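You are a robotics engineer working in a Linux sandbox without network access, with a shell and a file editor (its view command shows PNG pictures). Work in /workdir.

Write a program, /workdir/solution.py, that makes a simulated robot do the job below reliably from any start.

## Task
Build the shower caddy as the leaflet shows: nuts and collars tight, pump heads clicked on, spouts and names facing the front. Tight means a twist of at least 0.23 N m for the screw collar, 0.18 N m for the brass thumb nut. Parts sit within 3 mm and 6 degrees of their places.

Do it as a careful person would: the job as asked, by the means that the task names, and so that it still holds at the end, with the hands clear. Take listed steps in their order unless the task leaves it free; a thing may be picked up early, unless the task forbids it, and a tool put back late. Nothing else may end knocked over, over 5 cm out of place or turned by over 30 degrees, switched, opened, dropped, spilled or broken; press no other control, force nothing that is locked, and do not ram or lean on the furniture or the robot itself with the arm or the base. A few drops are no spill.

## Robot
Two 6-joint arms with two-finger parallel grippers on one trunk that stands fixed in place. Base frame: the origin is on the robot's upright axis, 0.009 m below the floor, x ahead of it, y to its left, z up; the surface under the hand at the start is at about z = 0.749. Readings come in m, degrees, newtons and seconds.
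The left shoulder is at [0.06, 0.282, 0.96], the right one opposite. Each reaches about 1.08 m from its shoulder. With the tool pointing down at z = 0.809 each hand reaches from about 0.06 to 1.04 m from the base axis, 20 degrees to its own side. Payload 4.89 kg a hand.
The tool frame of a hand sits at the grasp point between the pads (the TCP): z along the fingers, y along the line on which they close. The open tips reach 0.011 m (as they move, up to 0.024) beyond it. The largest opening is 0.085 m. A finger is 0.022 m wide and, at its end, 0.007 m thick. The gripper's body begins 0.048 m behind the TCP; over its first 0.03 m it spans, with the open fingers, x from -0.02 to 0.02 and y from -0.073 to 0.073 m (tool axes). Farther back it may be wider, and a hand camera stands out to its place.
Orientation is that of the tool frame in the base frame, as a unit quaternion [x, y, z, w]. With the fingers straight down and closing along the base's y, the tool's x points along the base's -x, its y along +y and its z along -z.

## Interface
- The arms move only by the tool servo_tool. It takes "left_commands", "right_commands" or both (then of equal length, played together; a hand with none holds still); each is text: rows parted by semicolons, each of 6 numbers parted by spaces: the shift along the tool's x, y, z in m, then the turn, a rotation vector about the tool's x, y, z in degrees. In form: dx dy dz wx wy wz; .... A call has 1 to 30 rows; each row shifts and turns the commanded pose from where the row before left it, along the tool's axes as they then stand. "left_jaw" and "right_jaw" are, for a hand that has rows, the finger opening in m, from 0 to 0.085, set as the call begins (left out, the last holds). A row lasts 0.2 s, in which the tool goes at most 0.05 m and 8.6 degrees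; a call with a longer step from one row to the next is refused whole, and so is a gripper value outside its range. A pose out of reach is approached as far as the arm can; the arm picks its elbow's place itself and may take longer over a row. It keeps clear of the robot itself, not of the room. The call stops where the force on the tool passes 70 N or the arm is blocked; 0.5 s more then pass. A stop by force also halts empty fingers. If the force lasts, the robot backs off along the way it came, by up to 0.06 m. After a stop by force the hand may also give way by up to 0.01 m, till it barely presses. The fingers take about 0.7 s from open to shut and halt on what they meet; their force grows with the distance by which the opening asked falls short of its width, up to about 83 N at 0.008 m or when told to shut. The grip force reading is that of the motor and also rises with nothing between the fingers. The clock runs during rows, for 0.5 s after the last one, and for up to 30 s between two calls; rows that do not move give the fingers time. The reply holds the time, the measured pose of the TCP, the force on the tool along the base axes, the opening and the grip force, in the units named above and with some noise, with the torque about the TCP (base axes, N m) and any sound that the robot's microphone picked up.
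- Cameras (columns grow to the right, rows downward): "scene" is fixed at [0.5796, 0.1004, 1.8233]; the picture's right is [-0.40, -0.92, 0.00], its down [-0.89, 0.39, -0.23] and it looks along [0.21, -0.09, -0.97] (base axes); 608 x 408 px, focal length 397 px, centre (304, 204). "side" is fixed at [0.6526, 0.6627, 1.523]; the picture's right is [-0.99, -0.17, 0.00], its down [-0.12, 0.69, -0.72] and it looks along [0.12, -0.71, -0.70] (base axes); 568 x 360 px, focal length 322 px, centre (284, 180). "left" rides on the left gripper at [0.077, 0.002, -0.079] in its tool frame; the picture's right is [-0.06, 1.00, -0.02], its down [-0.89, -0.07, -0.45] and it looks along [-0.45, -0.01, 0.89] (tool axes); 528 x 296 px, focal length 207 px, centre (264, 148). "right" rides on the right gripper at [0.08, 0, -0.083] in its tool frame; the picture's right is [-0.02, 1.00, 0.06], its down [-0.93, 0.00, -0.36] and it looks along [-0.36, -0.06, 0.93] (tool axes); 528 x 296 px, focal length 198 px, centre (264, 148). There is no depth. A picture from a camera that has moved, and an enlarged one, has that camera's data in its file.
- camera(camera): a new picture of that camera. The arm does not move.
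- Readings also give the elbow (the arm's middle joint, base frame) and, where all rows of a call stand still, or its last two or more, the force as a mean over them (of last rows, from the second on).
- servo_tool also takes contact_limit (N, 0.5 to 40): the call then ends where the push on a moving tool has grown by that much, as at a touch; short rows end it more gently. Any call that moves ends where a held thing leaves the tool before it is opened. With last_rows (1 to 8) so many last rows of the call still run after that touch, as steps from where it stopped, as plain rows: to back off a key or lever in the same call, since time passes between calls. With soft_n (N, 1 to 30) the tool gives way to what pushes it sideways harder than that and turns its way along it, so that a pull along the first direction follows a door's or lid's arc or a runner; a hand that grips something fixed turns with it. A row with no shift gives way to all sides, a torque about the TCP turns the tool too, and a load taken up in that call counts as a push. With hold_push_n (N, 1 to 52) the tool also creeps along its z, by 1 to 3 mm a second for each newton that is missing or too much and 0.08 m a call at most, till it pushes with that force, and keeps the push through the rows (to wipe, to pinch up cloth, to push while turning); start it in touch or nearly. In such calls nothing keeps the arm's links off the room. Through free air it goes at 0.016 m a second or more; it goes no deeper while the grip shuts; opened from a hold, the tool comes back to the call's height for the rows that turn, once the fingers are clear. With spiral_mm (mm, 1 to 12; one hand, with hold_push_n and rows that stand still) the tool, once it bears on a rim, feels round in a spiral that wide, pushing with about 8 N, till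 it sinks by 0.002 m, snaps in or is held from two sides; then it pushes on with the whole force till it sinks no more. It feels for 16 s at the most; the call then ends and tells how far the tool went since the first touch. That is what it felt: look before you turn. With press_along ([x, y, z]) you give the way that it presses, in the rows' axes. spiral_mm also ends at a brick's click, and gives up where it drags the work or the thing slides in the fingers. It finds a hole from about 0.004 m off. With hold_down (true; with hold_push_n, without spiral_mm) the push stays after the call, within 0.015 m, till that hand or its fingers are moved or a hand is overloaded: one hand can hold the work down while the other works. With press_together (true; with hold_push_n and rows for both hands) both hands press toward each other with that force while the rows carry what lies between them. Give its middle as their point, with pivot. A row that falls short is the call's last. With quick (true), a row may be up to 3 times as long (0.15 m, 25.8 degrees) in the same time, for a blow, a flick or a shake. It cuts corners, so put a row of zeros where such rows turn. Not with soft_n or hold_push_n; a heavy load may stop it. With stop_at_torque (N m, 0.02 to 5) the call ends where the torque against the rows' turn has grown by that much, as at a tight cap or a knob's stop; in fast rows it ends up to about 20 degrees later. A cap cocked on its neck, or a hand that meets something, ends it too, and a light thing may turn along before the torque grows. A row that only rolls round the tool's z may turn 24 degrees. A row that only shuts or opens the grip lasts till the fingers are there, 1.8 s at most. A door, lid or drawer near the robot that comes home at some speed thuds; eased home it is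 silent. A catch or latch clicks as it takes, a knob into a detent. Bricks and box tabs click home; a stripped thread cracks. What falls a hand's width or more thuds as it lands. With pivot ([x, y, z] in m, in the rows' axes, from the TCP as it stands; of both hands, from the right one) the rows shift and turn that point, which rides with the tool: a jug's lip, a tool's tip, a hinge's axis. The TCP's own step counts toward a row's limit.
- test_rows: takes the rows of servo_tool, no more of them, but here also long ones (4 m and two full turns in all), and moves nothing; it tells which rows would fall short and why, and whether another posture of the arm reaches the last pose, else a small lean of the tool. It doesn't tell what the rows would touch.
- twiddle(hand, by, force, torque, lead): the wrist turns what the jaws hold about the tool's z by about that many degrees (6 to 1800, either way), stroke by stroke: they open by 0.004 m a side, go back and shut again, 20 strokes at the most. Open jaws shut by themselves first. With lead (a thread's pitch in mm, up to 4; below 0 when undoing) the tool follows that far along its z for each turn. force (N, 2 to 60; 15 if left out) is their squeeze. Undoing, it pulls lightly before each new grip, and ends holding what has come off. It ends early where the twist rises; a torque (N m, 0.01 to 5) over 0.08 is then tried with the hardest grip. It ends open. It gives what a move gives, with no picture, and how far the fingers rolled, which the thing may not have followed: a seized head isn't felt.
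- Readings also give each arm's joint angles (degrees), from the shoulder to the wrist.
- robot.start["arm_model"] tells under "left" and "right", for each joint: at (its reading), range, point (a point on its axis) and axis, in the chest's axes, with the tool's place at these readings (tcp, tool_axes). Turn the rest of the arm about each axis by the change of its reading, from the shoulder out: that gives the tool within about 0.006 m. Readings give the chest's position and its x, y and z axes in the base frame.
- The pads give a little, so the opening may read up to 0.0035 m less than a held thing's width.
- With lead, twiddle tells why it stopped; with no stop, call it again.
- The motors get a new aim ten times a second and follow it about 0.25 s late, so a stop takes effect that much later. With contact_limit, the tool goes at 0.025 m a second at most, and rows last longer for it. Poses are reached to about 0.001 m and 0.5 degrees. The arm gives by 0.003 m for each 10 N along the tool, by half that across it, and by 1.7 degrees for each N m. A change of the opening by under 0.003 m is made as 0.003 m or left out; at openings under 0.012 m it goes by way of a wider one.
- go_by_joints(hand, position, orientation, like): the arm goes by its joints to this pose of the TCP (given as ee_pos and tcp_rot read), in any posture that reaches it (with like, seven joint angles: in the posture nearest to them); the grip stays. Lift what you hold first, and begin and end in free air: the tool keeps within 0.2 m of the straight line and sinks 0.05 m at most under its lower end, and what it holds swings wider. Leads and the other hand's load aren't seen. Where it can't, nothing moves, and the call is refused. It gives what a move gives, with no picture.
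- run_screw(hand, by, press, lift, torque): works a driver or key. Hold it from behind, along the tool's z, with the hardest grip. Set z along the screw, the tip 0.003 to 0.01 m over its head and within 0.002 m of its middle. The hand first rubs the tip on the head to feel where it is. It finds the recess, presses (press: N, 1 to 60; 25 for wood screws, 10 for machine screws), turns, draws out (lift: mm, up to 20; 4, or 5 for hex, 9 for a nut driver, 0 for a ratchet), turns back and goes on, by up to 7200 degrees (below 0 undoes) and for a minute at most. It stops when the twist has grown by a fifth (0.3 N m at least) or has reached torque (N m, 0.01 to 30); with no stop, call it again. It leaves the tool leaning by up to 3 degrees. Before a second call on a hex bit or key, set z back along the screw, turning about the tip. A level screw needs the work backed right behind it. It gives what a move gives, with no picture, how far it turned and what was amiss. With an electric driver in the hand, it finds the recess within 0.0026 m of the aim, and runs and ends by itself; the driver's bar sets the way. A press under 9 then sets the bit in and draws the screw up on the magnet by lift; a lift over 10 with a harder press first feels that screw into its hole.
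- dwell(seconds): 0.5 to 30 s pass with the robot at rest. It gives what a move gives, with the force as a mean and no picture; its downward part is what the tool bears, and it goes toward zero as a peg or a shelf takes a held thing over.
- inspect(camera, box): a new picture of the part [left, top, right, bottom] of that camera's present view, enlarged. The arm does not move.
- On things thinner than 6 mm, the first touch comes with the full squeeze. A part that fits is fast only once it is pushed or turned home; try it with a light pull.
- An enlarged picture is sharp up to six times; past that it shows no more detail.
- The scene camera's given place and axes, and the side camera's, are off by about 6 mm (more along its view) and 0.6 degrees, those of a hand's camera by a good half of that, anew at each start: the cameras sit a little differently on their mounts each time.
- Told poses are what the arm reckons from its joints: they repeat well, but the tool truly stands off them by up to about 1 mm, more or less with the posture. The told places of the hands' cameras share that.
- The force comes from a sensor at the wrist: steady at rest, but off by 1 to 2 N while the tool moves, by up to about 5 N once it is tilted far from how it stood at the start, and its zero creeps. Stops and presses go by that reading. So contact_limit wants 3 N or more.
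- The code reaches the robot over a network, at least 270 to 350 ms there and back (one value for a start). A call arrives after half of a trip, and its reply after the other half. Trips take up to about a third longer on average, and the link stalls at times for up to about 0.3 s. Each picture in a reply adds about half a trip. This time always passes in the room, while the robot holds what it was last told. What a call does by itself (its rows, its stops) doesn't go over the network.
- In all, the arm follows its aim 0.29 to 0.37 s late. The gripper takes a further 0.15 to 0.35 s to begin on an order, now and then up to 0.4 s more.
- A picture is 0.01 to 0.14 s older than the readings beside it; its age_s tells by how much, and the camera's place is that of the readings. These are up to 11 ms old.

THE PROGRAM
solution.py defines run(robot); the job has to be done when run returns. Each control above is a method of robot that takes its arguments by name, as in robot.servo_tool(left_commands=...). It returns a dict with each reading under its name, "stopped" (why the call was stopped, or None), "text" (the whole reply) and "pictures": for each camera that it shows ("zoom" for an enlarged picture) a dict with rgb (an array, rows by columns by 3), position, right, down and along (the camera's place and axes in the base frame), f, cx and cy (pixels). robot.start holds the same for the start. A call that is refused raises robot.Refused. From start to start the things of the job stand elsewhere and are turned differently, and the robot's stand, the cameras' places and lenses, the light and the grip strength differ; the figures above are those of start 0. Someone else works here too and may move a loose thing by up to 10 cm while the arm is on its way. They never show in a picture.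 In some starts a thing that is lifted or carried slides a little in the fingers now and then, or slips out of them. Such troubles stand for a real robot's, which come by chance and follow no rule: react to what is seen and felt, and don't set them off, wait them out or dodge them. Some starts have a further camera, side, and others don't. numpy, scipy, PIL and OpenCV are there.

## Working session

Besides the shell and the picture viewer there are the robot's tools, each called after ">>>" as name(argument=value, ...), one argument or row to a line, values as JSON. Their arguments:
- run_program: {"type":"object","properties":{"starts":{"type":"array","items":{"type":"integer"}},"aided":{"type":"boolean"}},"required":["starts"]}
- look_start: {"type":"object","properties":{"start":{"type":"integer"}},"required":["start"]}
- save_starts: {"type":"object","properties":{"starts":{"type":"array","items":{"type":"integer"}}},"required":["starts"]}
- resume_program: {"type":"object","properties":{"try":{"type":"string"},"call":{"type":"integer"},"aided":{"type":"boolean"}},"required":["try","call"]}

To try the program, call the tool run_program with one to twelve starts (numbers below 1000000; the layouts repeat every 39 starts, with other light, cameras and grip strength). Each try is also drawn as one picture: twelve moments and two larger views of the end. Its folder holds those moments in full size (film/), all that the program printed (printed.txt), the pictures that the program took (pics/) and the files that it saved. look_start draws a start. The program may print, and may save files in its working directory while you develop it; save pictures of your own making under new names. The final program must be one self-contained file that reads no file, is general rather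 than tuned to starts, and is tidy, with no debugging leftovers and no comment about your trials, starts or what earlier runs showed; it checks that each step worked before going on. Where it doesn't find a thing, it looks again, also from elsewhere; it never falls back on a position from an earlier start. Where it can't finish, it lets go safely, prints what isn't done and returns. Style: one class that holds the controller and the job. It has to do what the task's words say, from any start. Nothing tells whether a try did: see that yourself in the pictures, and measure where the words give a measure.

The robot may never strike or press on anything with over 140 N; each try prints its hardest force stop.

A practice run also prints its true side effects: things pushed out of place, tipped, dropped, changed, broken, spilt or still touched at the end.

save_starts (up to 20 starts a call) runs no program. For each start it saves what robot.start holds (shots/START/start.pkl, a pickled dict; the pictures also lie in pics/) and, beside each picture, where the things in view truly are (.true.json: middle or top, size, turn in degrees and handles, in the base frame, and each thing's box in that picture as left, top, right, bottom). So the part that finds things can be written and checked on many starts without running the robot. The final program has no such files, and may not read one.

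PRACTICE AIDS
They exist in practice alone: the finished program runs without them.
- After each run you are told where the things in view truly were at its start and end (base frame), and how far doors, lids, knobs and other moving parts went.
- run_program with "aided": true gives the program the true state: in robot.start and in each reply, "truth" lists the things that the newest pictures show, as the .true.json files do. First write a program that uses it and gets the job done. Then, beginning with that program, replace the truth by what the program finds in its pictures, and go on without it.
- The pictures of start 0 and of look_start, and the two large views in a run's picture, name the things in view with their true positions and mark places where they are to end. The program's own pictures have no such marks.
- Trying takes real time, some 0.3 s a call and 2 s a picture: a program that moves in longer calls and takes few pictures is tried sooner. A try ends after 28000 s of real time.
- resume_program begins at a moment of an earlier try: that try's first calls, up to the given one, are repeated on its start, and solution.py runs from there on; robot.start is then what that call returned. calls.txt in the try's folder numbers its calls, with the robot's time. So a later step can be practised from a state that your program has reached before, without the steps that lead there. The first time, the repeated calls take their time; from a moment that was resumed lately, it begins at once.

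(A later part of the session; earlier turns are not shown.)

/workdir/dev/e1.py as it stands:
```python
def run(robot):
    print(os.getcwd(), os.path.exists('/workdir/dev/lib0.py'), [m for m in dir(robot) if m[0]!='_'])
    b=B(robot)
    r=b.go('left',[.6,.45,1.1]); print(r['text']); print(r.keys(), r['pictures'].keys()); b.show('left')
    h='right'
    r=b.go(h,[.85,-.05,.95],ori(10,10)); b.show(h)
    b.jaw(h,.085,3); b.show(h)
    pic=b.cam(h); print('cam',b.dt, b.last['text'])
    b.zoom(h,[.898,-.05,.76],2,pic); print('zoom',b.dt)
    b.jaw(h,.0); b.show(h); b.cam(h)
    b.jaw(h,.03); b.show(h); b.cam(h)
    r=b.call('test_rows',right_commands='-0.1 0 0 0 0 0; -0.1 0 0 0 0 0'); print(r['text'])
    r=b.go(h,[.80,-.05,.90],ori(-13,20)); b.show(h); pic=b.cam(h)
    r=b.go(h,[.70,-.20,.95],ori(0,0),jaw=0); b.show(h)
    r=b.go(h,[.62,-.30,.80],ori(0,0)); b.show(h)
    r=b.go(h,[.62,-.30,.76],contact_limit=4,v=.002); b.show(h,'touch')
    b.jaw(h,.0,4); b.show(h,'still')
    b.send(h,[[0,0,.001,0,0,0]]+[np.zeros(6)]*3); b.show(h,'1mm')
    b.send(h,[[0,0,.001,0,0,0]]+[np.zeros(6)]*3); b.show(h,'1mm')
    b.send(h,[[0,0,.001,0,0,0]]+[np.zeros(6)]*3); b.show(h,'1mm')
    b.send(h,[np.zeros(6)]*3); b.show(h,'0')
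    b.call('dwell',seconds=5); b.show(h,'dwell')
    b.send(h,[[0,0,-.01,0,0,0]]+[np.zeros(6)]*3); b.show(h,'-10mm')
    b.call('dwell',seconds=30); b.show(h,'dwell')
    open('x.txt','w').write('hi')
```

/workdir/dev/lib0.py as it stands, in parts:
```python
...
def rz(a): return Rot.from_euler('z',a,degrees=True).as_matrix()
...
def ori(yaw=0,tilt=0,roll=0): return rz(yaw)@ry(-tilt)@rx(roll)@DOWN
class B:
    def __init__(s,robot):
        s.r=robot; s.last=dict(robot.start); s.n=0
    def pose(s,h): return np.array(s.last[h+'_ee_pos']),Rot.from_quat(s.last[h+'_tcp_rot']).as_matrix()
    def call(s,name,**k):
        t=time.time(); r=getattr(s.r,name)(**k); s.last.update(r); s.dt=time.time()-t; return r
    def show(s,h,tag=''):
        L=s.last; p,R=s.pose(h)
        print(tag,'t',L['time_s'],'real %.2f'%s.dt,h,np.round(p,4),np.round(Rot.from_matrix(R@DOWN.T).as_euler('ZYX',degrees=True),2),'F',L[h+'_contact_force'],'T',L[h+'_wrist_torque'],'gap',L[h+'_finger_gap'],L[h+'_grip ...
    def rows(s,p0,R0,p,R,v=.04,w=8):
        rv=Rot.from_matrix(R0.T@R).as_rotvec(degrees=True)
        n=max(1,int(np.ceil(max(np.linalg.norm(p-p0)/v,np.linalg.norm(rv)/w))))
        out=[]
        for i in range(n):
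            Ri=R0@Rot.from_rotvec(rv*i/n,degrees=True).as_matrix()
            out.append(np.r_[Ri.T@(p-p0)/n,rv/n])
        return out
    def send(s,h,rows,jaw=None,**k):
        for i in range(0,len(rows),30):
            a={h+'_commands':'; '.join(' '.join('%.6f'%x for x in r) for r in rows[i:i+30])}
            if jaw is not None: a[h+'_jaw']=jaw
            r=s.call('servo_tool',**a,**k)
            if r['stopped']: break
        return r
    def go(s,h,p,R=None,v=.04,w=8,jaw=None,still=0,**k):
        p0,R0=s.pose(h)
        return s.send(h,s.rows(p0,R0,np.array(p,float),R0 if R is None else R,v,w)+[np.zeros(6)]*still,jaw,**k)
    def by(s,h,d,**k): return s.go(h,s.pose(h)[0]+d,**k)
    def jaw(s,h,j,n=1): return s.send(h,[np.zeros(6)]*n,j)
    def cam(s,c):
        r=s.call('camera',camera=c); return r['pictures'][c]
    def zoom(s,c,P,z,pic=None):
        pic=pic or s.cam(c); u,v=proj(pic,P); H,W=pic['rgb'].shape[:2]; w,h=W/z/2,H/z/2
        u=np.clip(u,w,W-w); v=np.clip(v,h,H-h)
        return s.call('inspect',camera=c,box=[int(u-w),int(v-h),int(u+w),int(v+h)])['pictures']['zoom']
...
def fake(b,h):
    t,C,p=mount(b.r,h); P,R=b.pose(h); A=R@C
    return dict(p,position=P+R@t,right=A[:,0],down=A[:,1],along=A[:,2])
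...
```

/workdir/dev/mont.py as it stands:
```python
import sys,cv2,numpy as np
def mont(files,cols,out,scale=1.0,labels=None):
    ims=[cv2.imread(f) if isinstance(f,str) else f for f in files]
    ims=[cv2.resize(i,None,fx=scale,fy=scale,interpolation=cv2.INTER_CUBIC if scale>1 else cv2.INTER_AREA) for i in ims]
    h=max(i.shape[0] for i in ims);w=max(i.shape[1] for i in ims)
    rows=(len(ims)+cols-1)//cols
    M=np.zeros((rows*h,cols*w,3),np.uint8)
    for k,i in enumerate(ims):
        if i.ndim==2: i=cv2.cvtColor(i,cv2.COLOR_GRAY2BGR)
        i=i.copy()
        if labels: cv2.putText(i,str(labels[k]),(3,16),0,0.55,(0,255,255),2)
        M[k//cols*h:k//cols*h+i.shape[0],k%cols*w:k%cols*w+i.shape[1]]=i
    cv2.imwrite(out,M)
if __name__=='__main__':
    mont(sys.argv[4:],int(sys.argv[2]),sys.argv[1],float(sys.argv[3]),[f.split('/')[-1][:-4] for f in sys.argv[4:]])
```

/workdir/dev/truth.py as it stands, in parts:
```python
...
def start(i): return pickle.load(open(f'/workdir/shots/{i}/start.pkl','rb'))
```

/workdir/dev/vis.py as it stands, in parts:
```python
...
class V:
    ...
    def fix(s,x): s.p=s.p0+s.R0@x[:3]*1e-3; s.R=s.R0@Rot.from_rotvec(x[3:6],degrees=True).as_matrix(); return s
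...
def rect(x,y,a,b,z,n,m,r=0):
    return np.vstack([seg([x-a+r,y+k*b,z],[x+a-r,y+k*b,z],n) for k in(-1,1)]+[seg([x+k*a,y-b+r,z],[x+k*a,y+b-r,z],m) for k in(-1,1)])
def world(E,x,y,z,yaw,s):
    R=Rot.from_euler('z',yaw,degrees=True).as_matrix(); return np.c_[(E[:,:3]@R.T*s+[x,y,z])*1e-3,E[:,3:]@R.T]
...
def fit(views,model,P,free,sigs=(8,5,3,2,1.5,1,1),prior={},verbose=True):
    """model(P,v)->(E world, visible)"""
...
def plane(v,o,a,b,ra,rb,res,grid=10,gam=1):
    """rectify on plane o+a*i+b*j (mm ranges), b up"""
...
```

View /workdir/view/a.png

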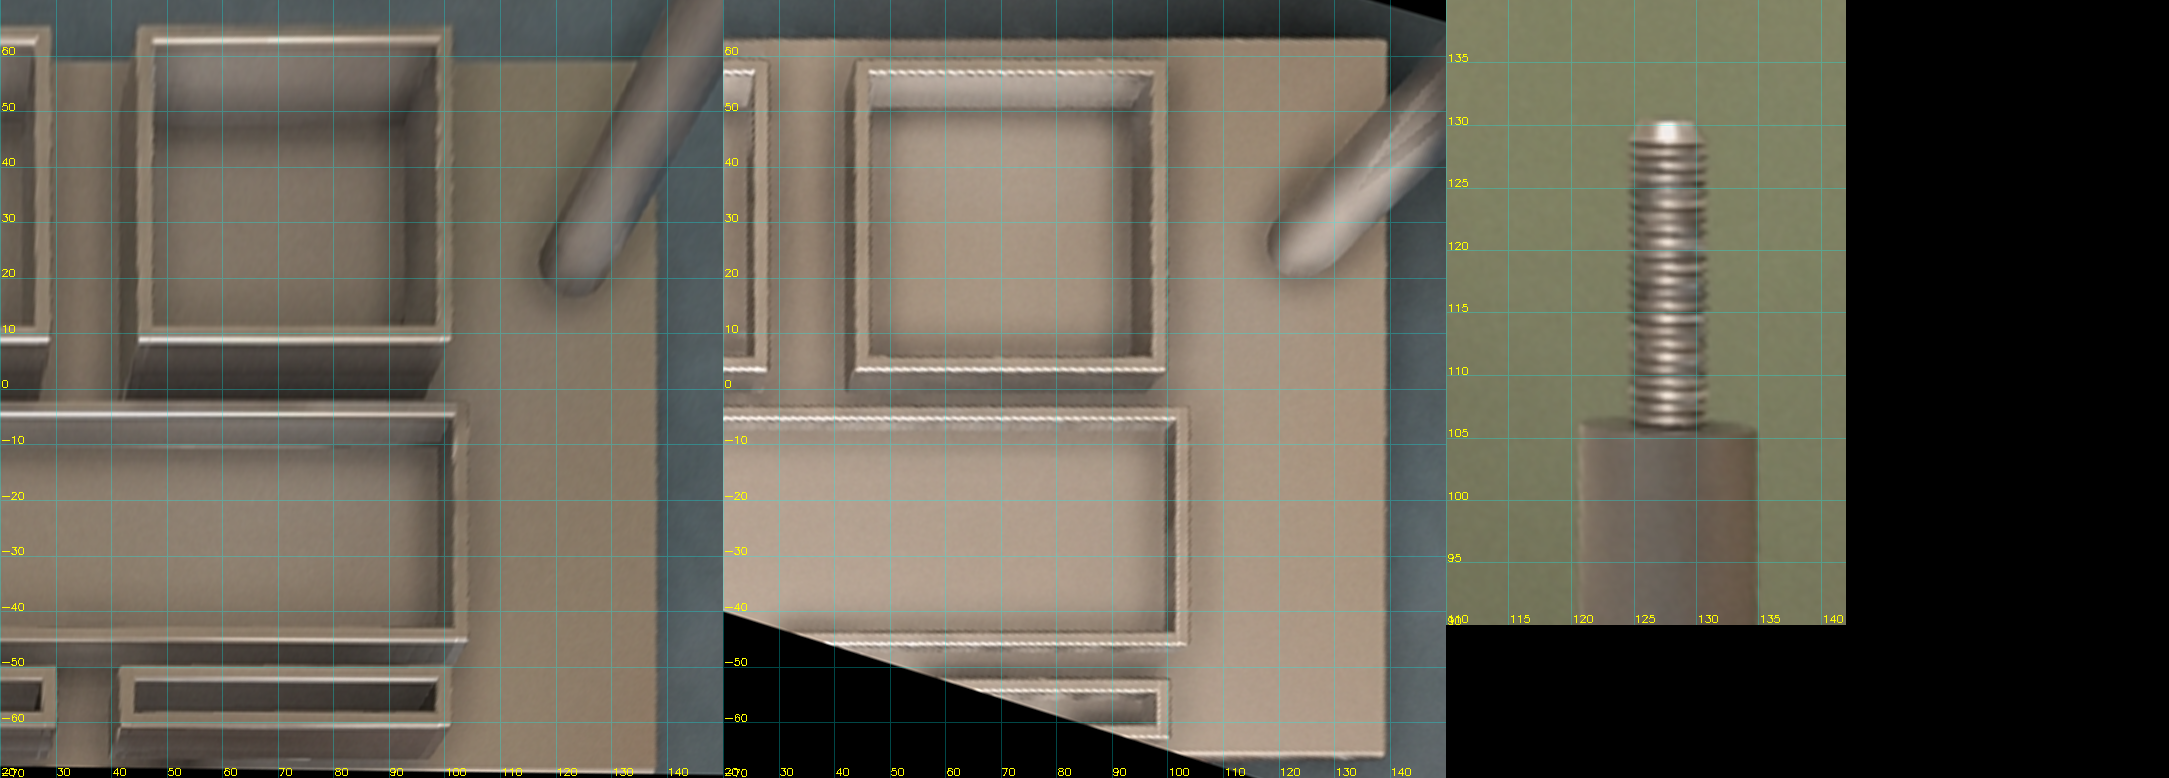

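View /workdir/view/b.png

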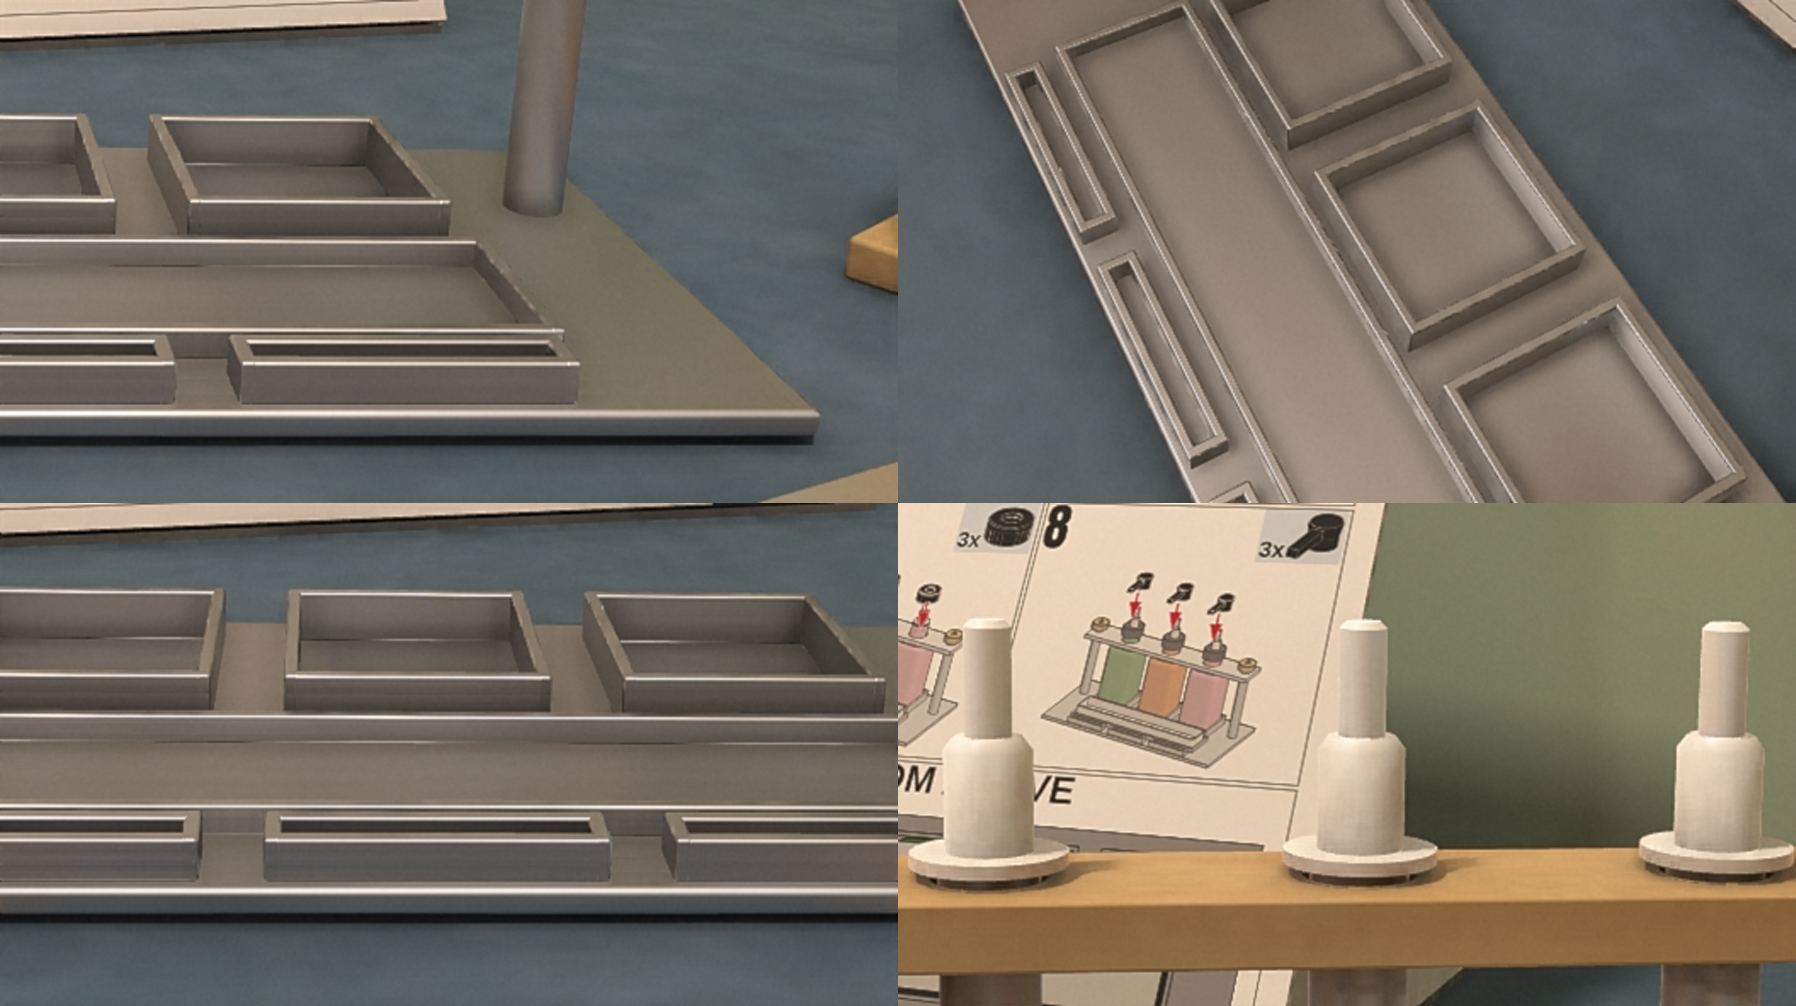

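```bash
cd /workdir/dev; cat > g3.py <<'E'
from vis import *
P=pickle.load(open('/tmp/P2.pkl','rb'))
P.update(A=141.8,B=65.8,T=6,py=28,pi=25,po=27.4,pz=18,ty=-24.5,tia=101,tib=19,toa=103.4,tob=21.4,tz=12,sy=-58,sia=27,sib=3,soa=29.4,sob=5.4,sz=15)
def base(P,v):
    E=[rect(0,0,P['A'],P['B'],P['T'],40,20),rect(0,P['ty'],P['tia'],P['tib'],P['tz'],30,8,2),rect(0,P['ty'],P['toa'],P['tob'],P['tz'],30,8,2)]
    for k in(-70,0,70):
        E+=[rect(k,P['py'],P['pi'],P['pi'],P['pz'],10,10,2),rect(k,P['py'],P['po'],P['po'],P['pz'],10,10,2),rect(k,P['sy'],P['sia'],P['sib'],P['sz'],10,3,1),rect(k,P['sy'],P['soa'],P['sob'],P['sz'],10,3,1)]
    E=world(np.vstack(E),P['bx'],P['by'],P['bz'],P['byaw'],P['s']); return E,np.ones(len(E))
vs=[V('005',n,'r') for n in (30,31,32,37,38,39,45,46,51)]+[V('005',3,'s')]
P=fit(vs,base,P,'bx by bz byaw py pz ty tz sy sz'.split(),(3,2,1.5))
P=fit(vs,base,P,'bx by bz byaw s py pz ty tz sy sz pi po tia tib toa tob sia sib soa sob'.split(),(1.5,1,1))
fx=lambda c:np.array([P[f'{c}{i}'] for i in range(6)])
def side(n,c,xy,ra,rb,res,grid=5,z=.7492,gam=1):
    v=V('005',n,c); 
    if c=='r': v.fix(fx(c))
    o=np.r_[xy,z]; d=o-v.p; d[2]=0; d/=np.linalg.norm(d)
    return plane(v,o,np.array([d[1],-d[0],0])*1.029,np.array([0,0,1.029]),ra,rb,res,grid,gam=gam)
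a=[side(59,'r',[.869,-.334],(-17,17),(95,155),.08),side(58,'r',[.869,-.334],(-25,25),(0,155),.2,10),side(60,'r',[.869,-.334],(-15,15),(0,90),.12,gam=.7),side(93,'l',[.825,.216],(-40,40),(30,130),.13),side(94,'l',[.825,.216],(-20,20),(85,130),.07)]
H=max(i.shape[0] for i in a)
cv2.imwrite('/workdir/view/a.png',np.hstack([np.pad(i,((0,H-i.shape[0]),(0,0),(0,0))) for i in a]))
def top(n,c,xy,z,ra,rb,res,yaw=0,gam=.6,grid=5):
    v=V('005',n,c); 
    if c!='l': v.fix(fx(c))
    R=Rot.from_euler('z',yaw,degrees=True).as_matrix()*1.029
    return plane(v,np.r_[xy,.7492+z*1.029e-3],R[:,0],R[:,1],ra,rb,res,grid,gam=gam)
mont([side(84,'r',[.6225,-.2365],(-20,20),(-8,22),.08,gam=.6),side(90,'l',[.68,.147],(-25,50),(-10,30),.13,gam=.45),side(92,'l',[.727,.182],(-22,22),(-8,26),.08,gam=.45),
 top(99,'l',[.659,.233],19.5,(-35,35),(-20,20),.12,2),top(100,'l',[.727,.182],15,(-22,22),(-20,20),.1),top(102,'l',[.825,.216],123,(-32,32),(-30,30),.14,-49,1),
 top(72,'r',[.738,-.358],34,(-35,35),(-20,20),.12,-71,1),top(6,'s',[.635,-.028],18,(50,110),(-25,25),.12,-95,1),top(68,'r',[.6225,-.2365],13,(-22,22),(-20,20),.1)],3,'/workdir/view/b.png')
pickle.dump(P,open('/tmp/P3.pkl','wb'))
E
python3 g3.py
```

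```text
bx=898.16 by=-50.59 bz=749.56 byaw=-103.40 py=28.03 pz=18.04 ty=-25.13 tz=12.16 sy=-58.20 sz=14.31
  res [(30, 438, 0.25), (31, 271, 0.19), (32, 282, 0.38), (37, 551, 0.41), (38, 364, 0.46), (39, 343, 0.37), (45, 481, 0.35), (46, 319, 0.3), (51, 449, 0.28), (3, 667, 0.61)]
bx=898.15 by=-50.59 bz=749.56 byaw=-103.41 s=1.0286 py=28.01 pz=18.08 ty=-25.11 tz=12.07 sy=-58.17 sz=14.21 pi=24.97 po=27.34 tia=101.20 tib=19.17 toa=103.33 tob=21.31 sia=26.92 sib=2.98 soa=29.18 sob=5.22
  res [(30, 438, 0.17), (31, 271, 0.17), (32, 282, 0.19), (37, 541, 0.33), (38, 359, 0.4), (39, 338, 0.33), (45, 480, 0.32), (46, 316, 0.32), (51, 448, 0.2), (3, 666, 0.6)]
```

View /workdir/view/a.png

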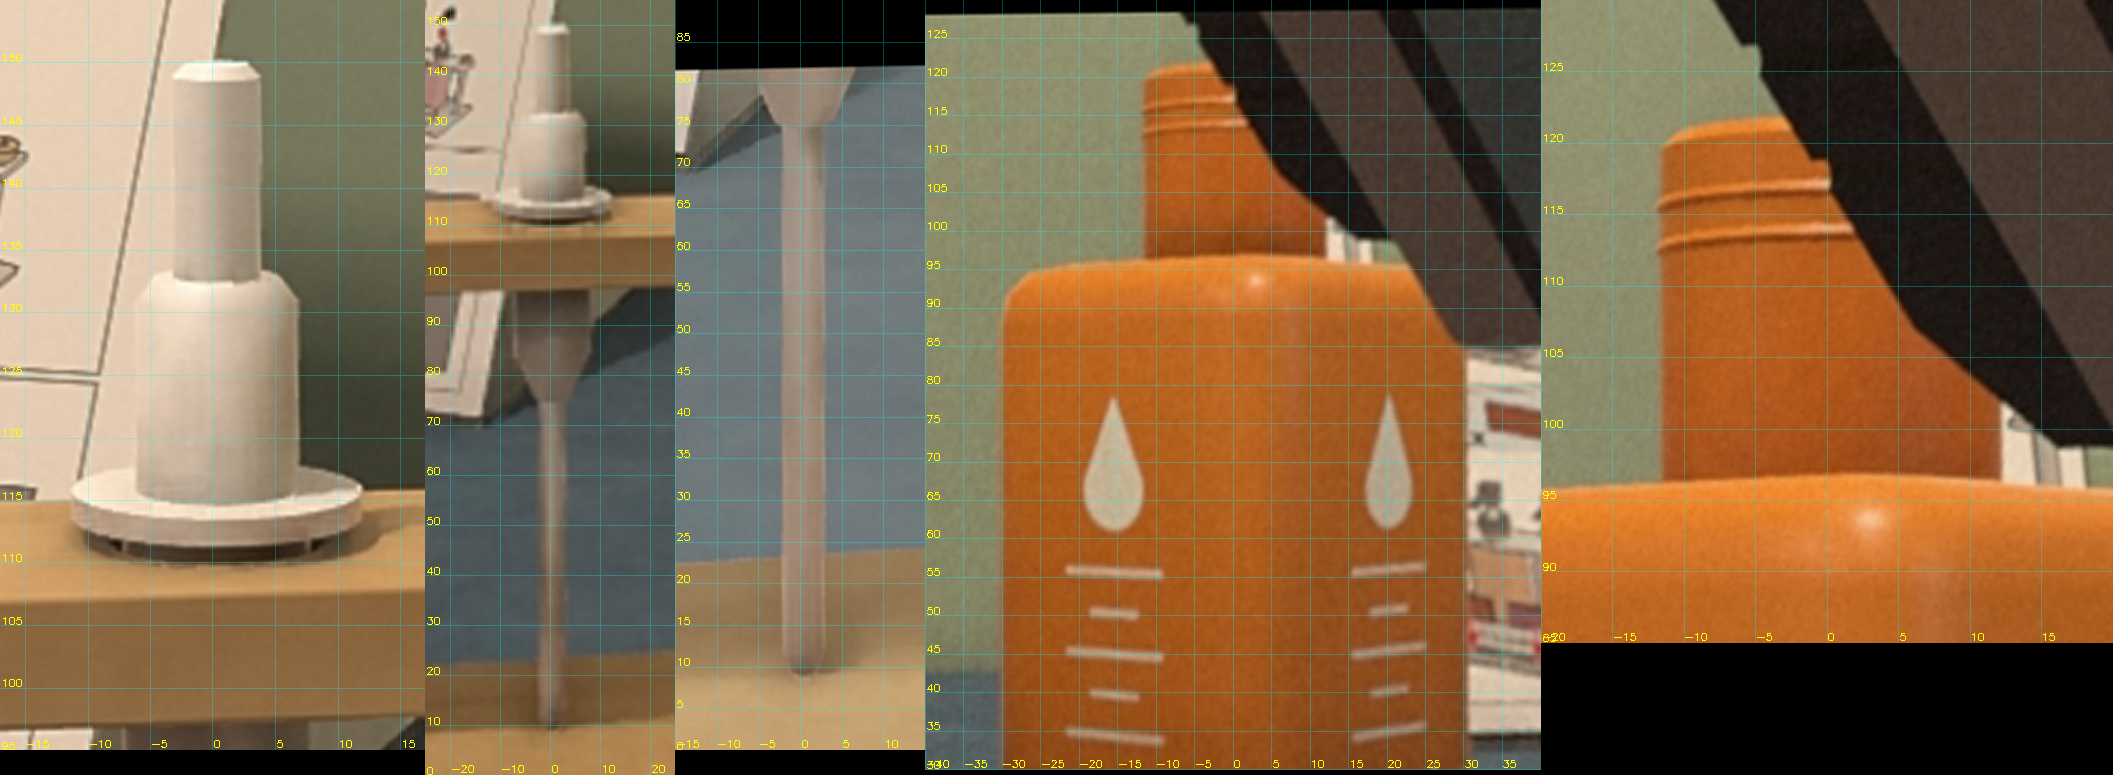

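View /workdir/view/b.png

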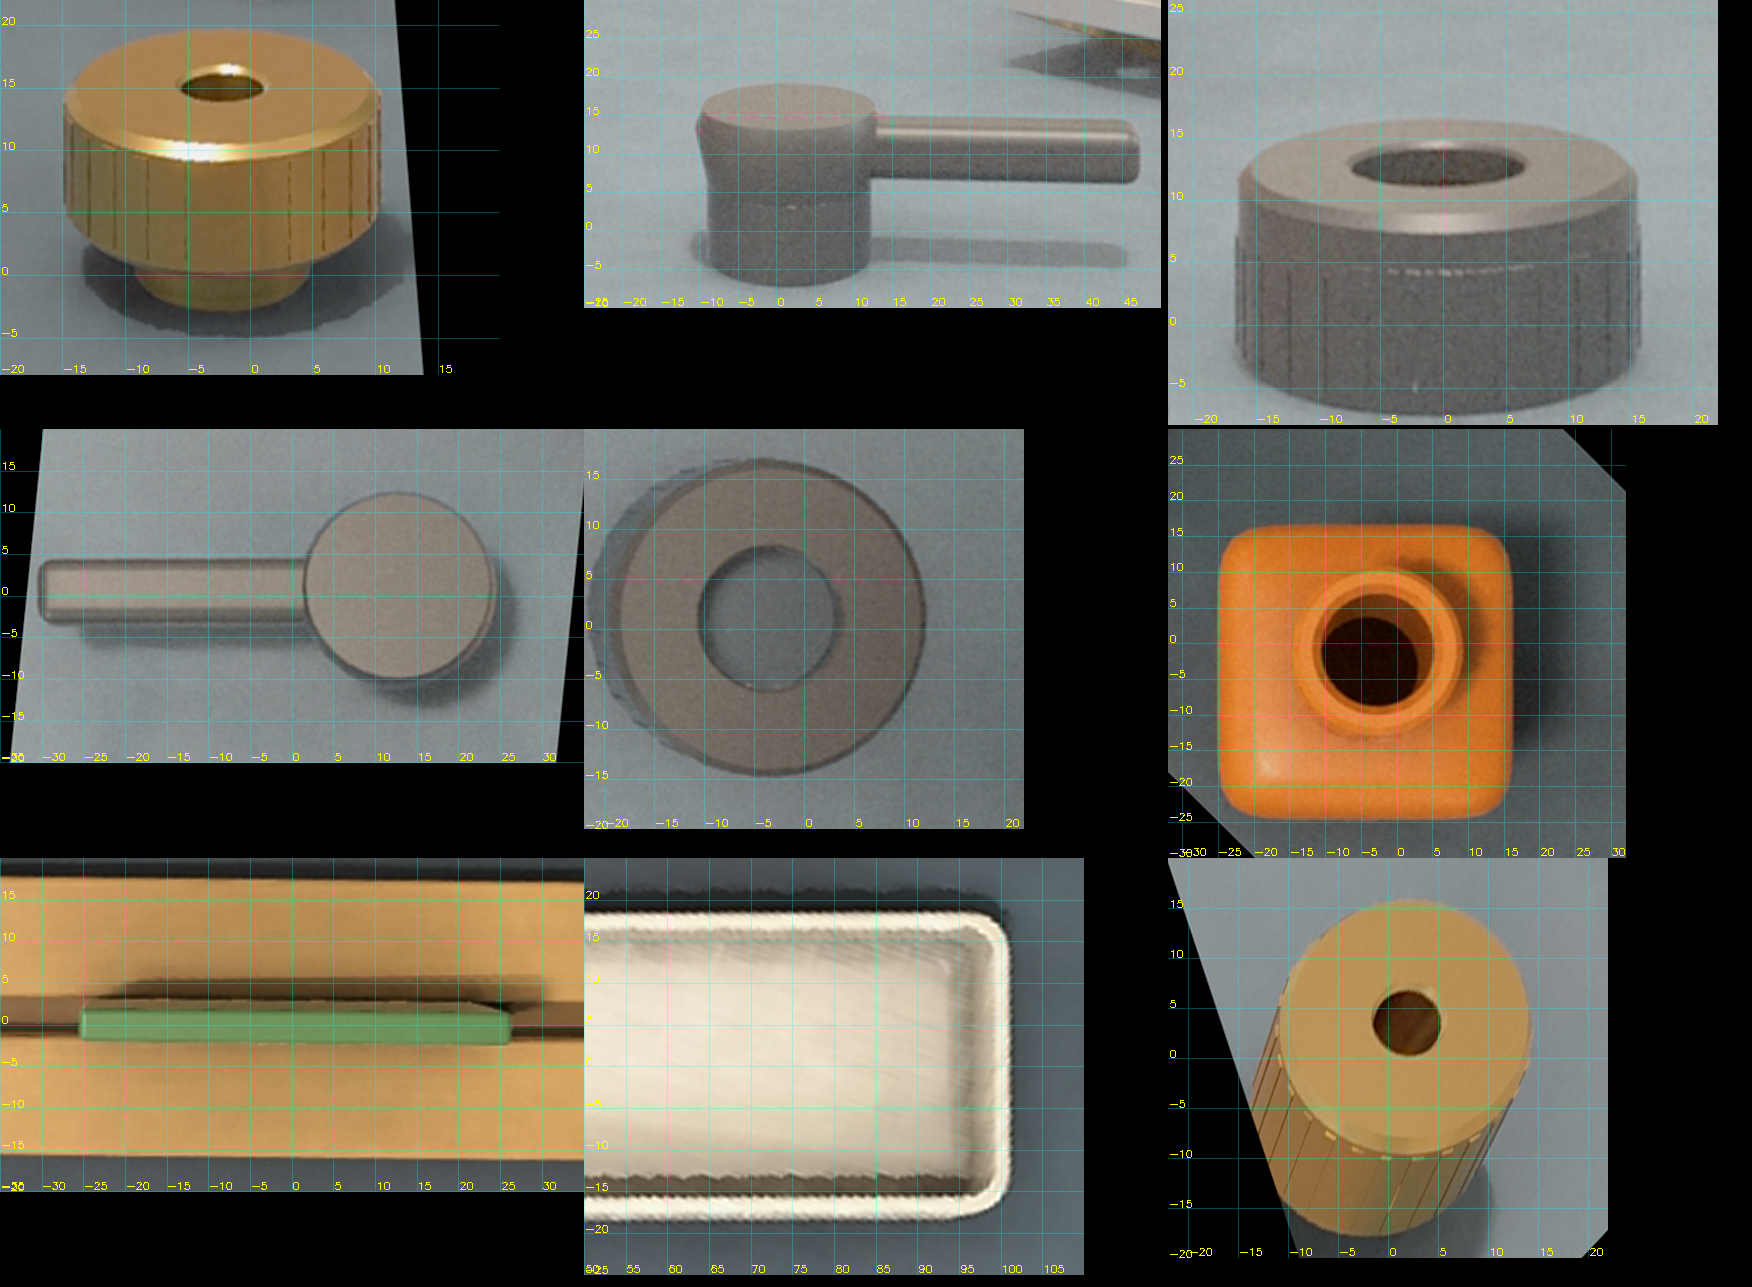

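```bash
cd /workdir
cd dev; cat > g4.py <<'E'
from vis import *
P=pickle.load(open('/tmp/P3.pkl','rb'))
fx=lambda c:np.array([P[f'{c}{i}'] for i in range(6)])
o=np.array([.6,.25,1.0]); a=np.array([np.sin(np.radians(75)),-np.cos(np.radians(75)),0]); z=np.array([0,0,1.])
ims=[plane(V('005',n,'r').fix(fx('r')),o,a,z,(-80,80),(-30,150),.33,20,.6) for n in (110,112,115,117)]+[plane(V('005',119,'r').fix(fx('r')),o,a,z,(-120,70),(-30,180),.39,20,.6),plane(V('005',121,'r').fix(fx('r')),o,a,z,(-250,100),(-30,350),.72,50,.6)]
mont(ims,3,'/workdir/view/a.png')
R=Rot.from_euler('z',-67.2,degrees=True).as_matrix()*1.0286; R2=Rot.from_euler('z',-71.3,degrees=True).as_matrix()*1.0286;R3=Rot.from_euler('z',-97,degrees=True).as_matrix()*1.0286
mont([plane(V('005',54,'r').fix(fx('r')),np.array([.869,-.334,.7492+.111*1.0286]),R[:,0],R[:,1],(-120,120),(-50,40),.3,20),
plane(V('005',8,'s').fix(fx('s')),np.array([.869,-.334,.7492+.008*1.0286]),R[:,0],R[:,1],(-120,120),(-50,40),.3,20),
plane(V('005',71,'r').fix(fx('r')),np.array([.738,-.358,.7492+.014*1.0286]),R2[:,0],R2[:,1],(-130,130),(-40,40),.33,20),
plane(V('005',4,'s').fix(fx('s')),np.array([.734,-.087,.7492+.012]),R3[:,0],R3[:,1],(-130,130),(-50,50),.33,20)],2,'/workdir/view/b.png')
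E
python3 g4.py
```

```text
(no output)
```

View /workdir/view/a.png

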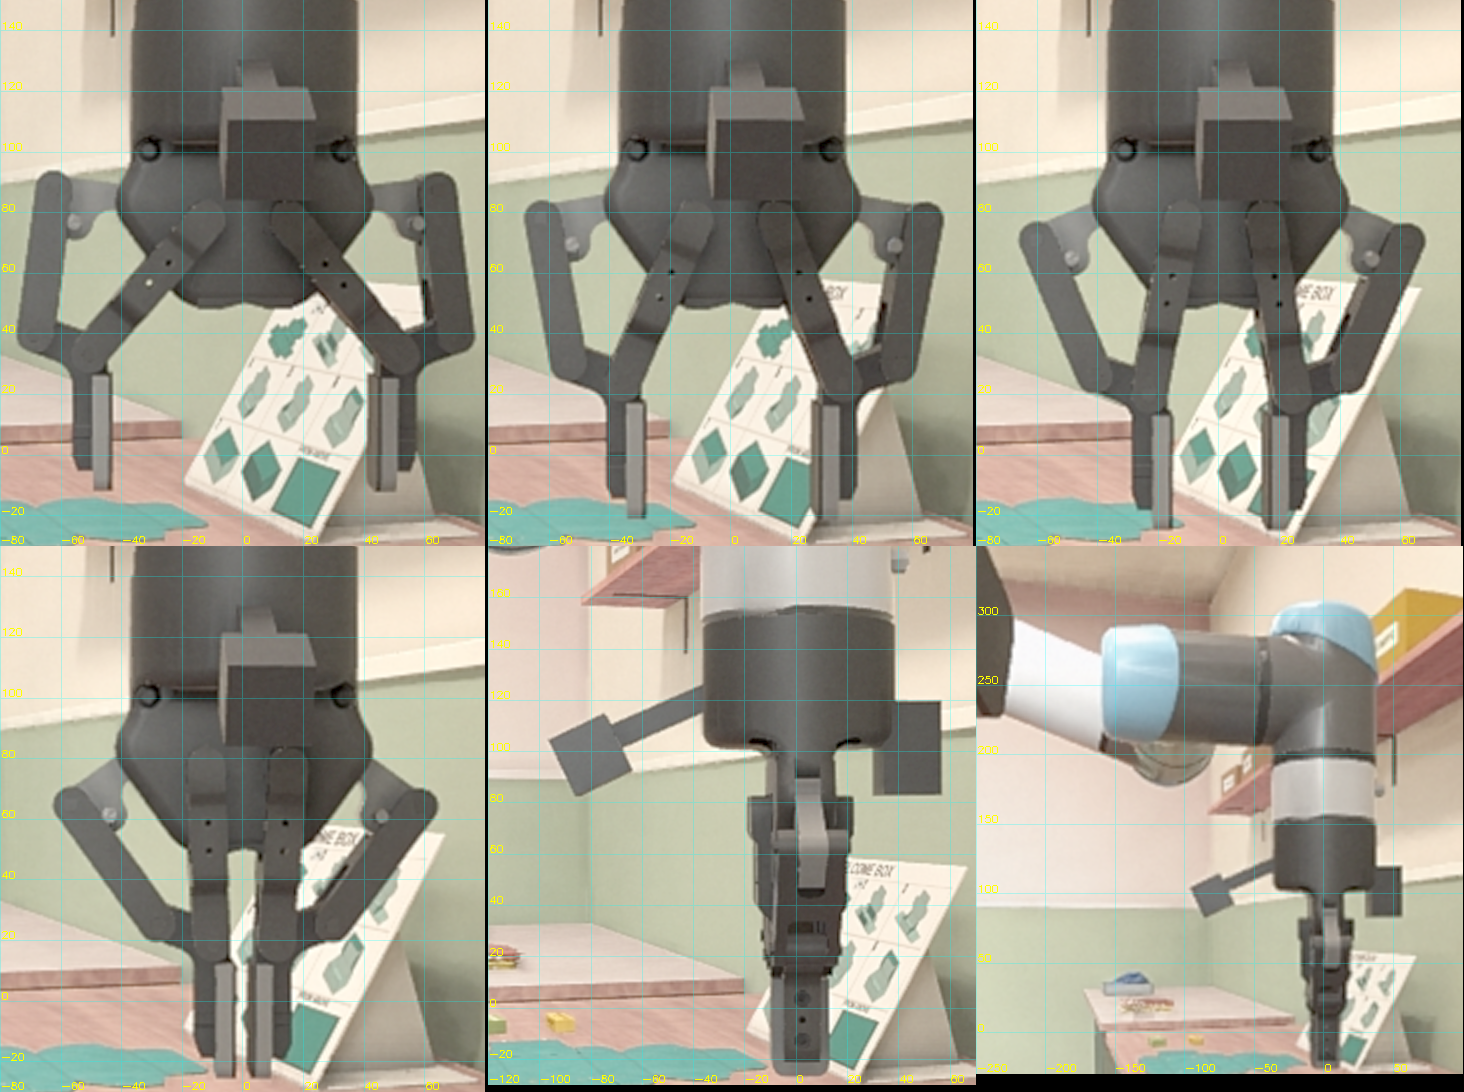

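View /workdir/view/b.png

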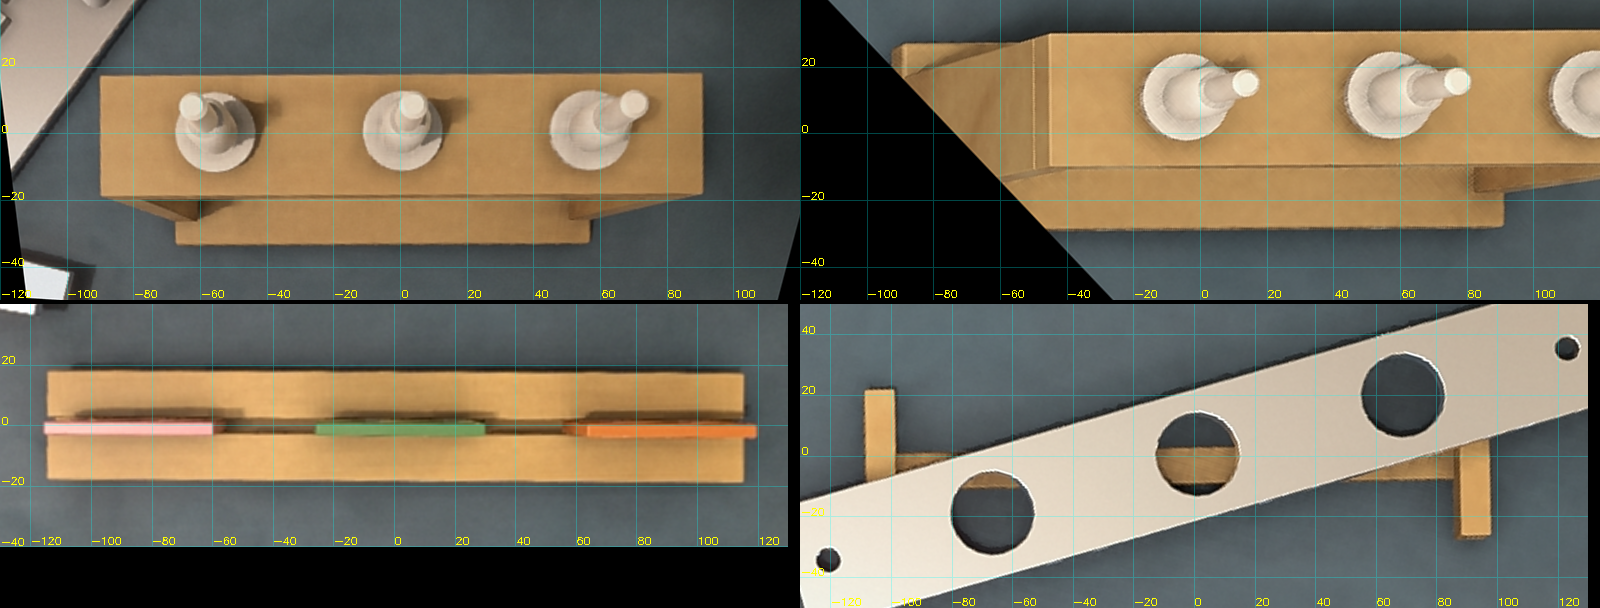

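```bash
cd /workdir
python3 - <<'E'
s=open('/workdir/dev/lib0.py').read()
s=s.replace("s.r=robot; s.last=dict(robot.start); s.n=0","s.r=robot; s.last=dict(robot.start); s.n=0; s.dt=0; s.log=open('log.txt','w',buffering=1)\n        if 'left_ee_pos' not in s.last: s.call('dwell',seconds=.5)\n        s.cmd={h:s.pose(h) for h in ('left','right')}")
s=s.replace("s.dt=time.time()-t; return r","s.dt=time.time()-t; s.n+=1; return r")
s=s.replace("""        p0,R0=s.pose(h)
        return s.send(h,s.rows(p0,R0,np.array(p,float),R0 if R is None else R,v,w)+[np.zeros(6)]*still,jaw,**k)""","""        p0,R0=s.cmd[h]; p=np.array(p,float); R=R0 if R is None else R
        r=s.send(h,s.rows(p0,R0,p,R,v,w)+[np.zeros(6)]*still,jaw,**k)
        s.cmd[h]=s.pose(h) if r['stopped'] or 'short' in r['text'] or np.linalg.norm(s.pose(h)[0]-p)>.012 else (p,R)
        if r['stopped'] or 'short' in r['text'] or 'sound' in r['text']: s.show(h,'  !')
        return r
    def sync(s,h): s.cmd[h]=s.pose(h)""")
s=s.replace("s.pose(h)[0]+d","s.cmd[h][0]+d")
s=s.replace("print(tag,'t',L['time_s'],'real %.2f'%s.dt,h,","print(tag,'#',s.n,'t',L['time_s'],'r%.1f'%s.dt,h[0],")
s=s.replace("L[h+'_joint angles'],L['stopped'],[l for l in L['text'].split('\\n') if not l.startswith(('left_','right_','chest','time_s'))])","'elb',L[h+'_joint angles'][3],[l.replace('; the commanded pose now lies on the row\\'s line, as far along as the tool got','') for l in L['text'].split('\\n') if not l.startswith(('left_','right_','chest','time_s','left joints','right joints'))],file=s.log)")
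open('/workdir/dev/lib0.py','w').write(s)
E
cat > dev/e3lib.py <<'E'
S=1.0286e-3; Z=.7492
def tip(g): return .0246-(.057-np.sqrt(.057**2-(g/2-.0055)**2))
def W(pose,l): return np.array([pose[0],pose[1],Z])+rz(pose[2])@np.array(l,float)*S
UP=np.array([0,0,1.])
def pick(b,h,P,R,w,op,sq=.004,hi=.98):
    T=P-R[:,2]*tip(w)
    b.go(h,[T[0],T[1],hi],R,jaw=op); b.go(h,T+.02*UP); b.go(h,T,v=.005,contact_limit=8); b.jaw(h,max(0,w-sq)); b.show(h,'grip')
    b.by(h,.01*UP,v=.005,still=3); b.show(h,'lift')
def put(b,h,P,R,w,gap,hi=.98,zoom=None):
    T=P-R[:,2]*tip(w)
    p=b.cmd[h][0].copy(); p[2]=hi; b.go(h,p); b.go(h,[T[0],T[1],hi],R); b.go(h,T+gap*UP,still=2); b.show(h,'over')
    if zoom: b.zoom(h,P-zoom[0]*UP,zoom[1],fake(b,h))
    b.go(h,T-.003*UP,v=.002,contact_limit=5); b.show(h,'down %.1f'%(1000*(b.pose(h)[0]-T)[2]))
    return T
def spiral(b,h,T,f=8):
    if (b.pose(h)[0]-T)[2]>.002:
        R=b.cmd[h][1]
        b.send(h,[np.zeros(6)]*3,hold_push_n=f,spiral_mm=3,press_along=list(-R[2])); b.sync(h); b.show(h,'spiral %s'%np.round(1000*(b.pose(h)[0]-T),1))
def leave(b,h,op,hi=.98):
    b.jaw(h,op); p=b.cmd[h][0].copy(); p[2]=hi; b.go(h,p)
B0=(.89815,-.0506,-103.4); B1=(.855,0,-90)
E
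cat > dev/e3.py <<'E'
def run(robot):
    b=B(robot); SC=robot.start['pictures']
    b.go('left',[.5,.45,1.05])
    h='right'
    pick(b,h,W(B0,[0,-1.45,7]),ori(76.6),.009,.022,.009,hi=.93)
    b.zoom('side',W(B0,[0,0,30]),3.5,SC['side'])
    T=put(b,h,W(B1,[0,-1.45,7]),ori(90),.009,.008,hi=.80); leave(b,h,.022,.93)
    tr=(.6353,-.0283,-95)
    pick(b,h,W(tr,[0,0,7]),ori(85),36*S,.05,hi=.93)
    T=put(b,h,W(B1,[0,-25.1,13]),ori(90),36*S,.012,hi=.85,zoom=(0,1.3)); spiral(b,h,T); leave(b,h,.042,.93)
    b.go(h,[.55,-.35,1.0],ori(0))
    h='left'
    for k,(x,y,a),ty in ((0,(.825,.216,-49),-19),(1,(.96,.333,-91),-1+30),(-1,(.801,.374,141),-9)):
        pick(b,h,np.array([x,y,Z+104*S]),ori(ty-60,15),24*S,.045,hi=.96)
        T=put(b,h,W(B1,[70*k,28,110]),ori(-30,15),24*S,.018,hi=1.02,zoom=(.08,2.5)); spiral(b,h,T); leave(b,h,.04,.96)
    b.go(h,[.55,.35,1.0],ori(0))
    h='right'; pl=(.7337,-.0872,-81.1)
    pick(b,h,W(pl,[35,0,12.5]),ori(98.9),42*S,.06,hi=.9)
    T=put(b,h,W(B1,[35,28,106.5]),ori(90),42*S,.03,hi=.925,zoom=(0,1.2)); spiral(b,h,T); leave(b,h,.06,.94)
    pick(b,h,np.array([.6238,-.2345,Z+5*S]),ori(20),25*S,.045,hi=.94)
    b.zoom(h,b.pose(h)[0]-.02*UP,4,fake(b,h))
    T=put(b,h,W(B1,[126,28,117]),ori(20),25*S,.023,hi=.93,zoom=(-.02,4))
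    b.zoom(h,b.pose(h)[0]-.03*UP,4,fake(b,h))
    b.zoom('side',W(B1,[0,0,60]),3.5,SC['side'])
    b.call('dwell',seconds=.5); b.show(h,'end')
E
cat dev/lib0.py dev/e3lib.py dev/e3.py > solution.py
```

```text
(no output)
```

>>> run_program(
  starts=[0],
)

```text
start 0: the program ran to its end; ended at 186 s after 90 calls; force stops 0; side effects: caddy nut is still touched; picture: runs/006_start0/film.png
truly, at the start (base frame, m): caddy base middle [0.898, -0.05, 0.816], turned -103.0 degrees; green caddy bottle middle [0.801, 0.374, 0.813], turned 141.0 degrees; dip tube pump middle [0.847, -0.282, 0.832], turned -121.0 degrees; green name plate middle [0.738, -0.358, 0.77], turned -71.0 degrees; orange caddy bottle middle [0.825, 0.216, 0.813], turned -49.0 degrees; dip tube pump middle [0.869, -0.334, 0.832], turned 146.0 degrees; orange name plate middle [0.765, -0.439, 0.77], turned -71.0 degrees; pink caddy bottle middle [0.96, 0.333, 0.813], turned -91.0 degrees; dip tube pump middle [0.891, -0.386, 0.832], turned 96.0 degrees; pink name plate middle [0.711, -0.277, 0.77], turned 109.0 degrees; lock plate middle [0.734, -0.087, 0.764], turned -81.0 degrees; white drip tray middle [0.635, -0.028, 0.758], turned -95.0 degrees; screw collar middle [0.727, 0.182, 0.757], turned -94.0 degrees; pump head middle [0.665, 0.134, 0.759], turned -39.0 degrees; screw collar middle [0.655, -0.388, 0.757], turned -75.0 degrees; pump head middle [0.659, 0.233, 0.759], turned -88.0 degrees
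truly, at the end (base frame, m): caddy base middle [0.855, 0.001, 0.816], turned -90.0 degrees; green caddy bottle middle [0.845, 0.205, 0.813], turned 171.0 degrees; dip tube pump middle [0.847, -0.282, 0.832], turned -121.0 degrees; green name plate middle [0.738, -0.358, 0.77], turned -71.0 degrees; orange caddy bottle middle [0.883, 0.0, 0.82], turned 0.0 degrees; dip tube pump middle [0.869, -0.334, 0.832], turned 146.0 degrees; pink caddy bottle middle [0.883, -0.072, 0.82], turned -90.0 degrees; dip tube pump middle [0.891, -0.386, 0.832], turned 96.0 degrees; pink name plate middle [0.711, -0.277, 0.77], turned 109.0 degrees; lock plate middle [0.883, 0.001, 0.861], turned -90.0 degrees; white drip tray middle [0.83, 0.002, 0.766], turned -90.0 degrees; screw collar middle [0.727, 0.182, 0.757], turned -94.0 degrees; pump head middle [0.665, 0.134, 0.759], turned -39.0 degrees; screw collar middle [0.655, -0.388, 0.757], turned -75.0 degrees; pump head middle [0.659, 0.233, 0.759], turned -88.0 degrees; screw collar middle [0.777, 0.275, 0.757], turned -77.0 degrees
```

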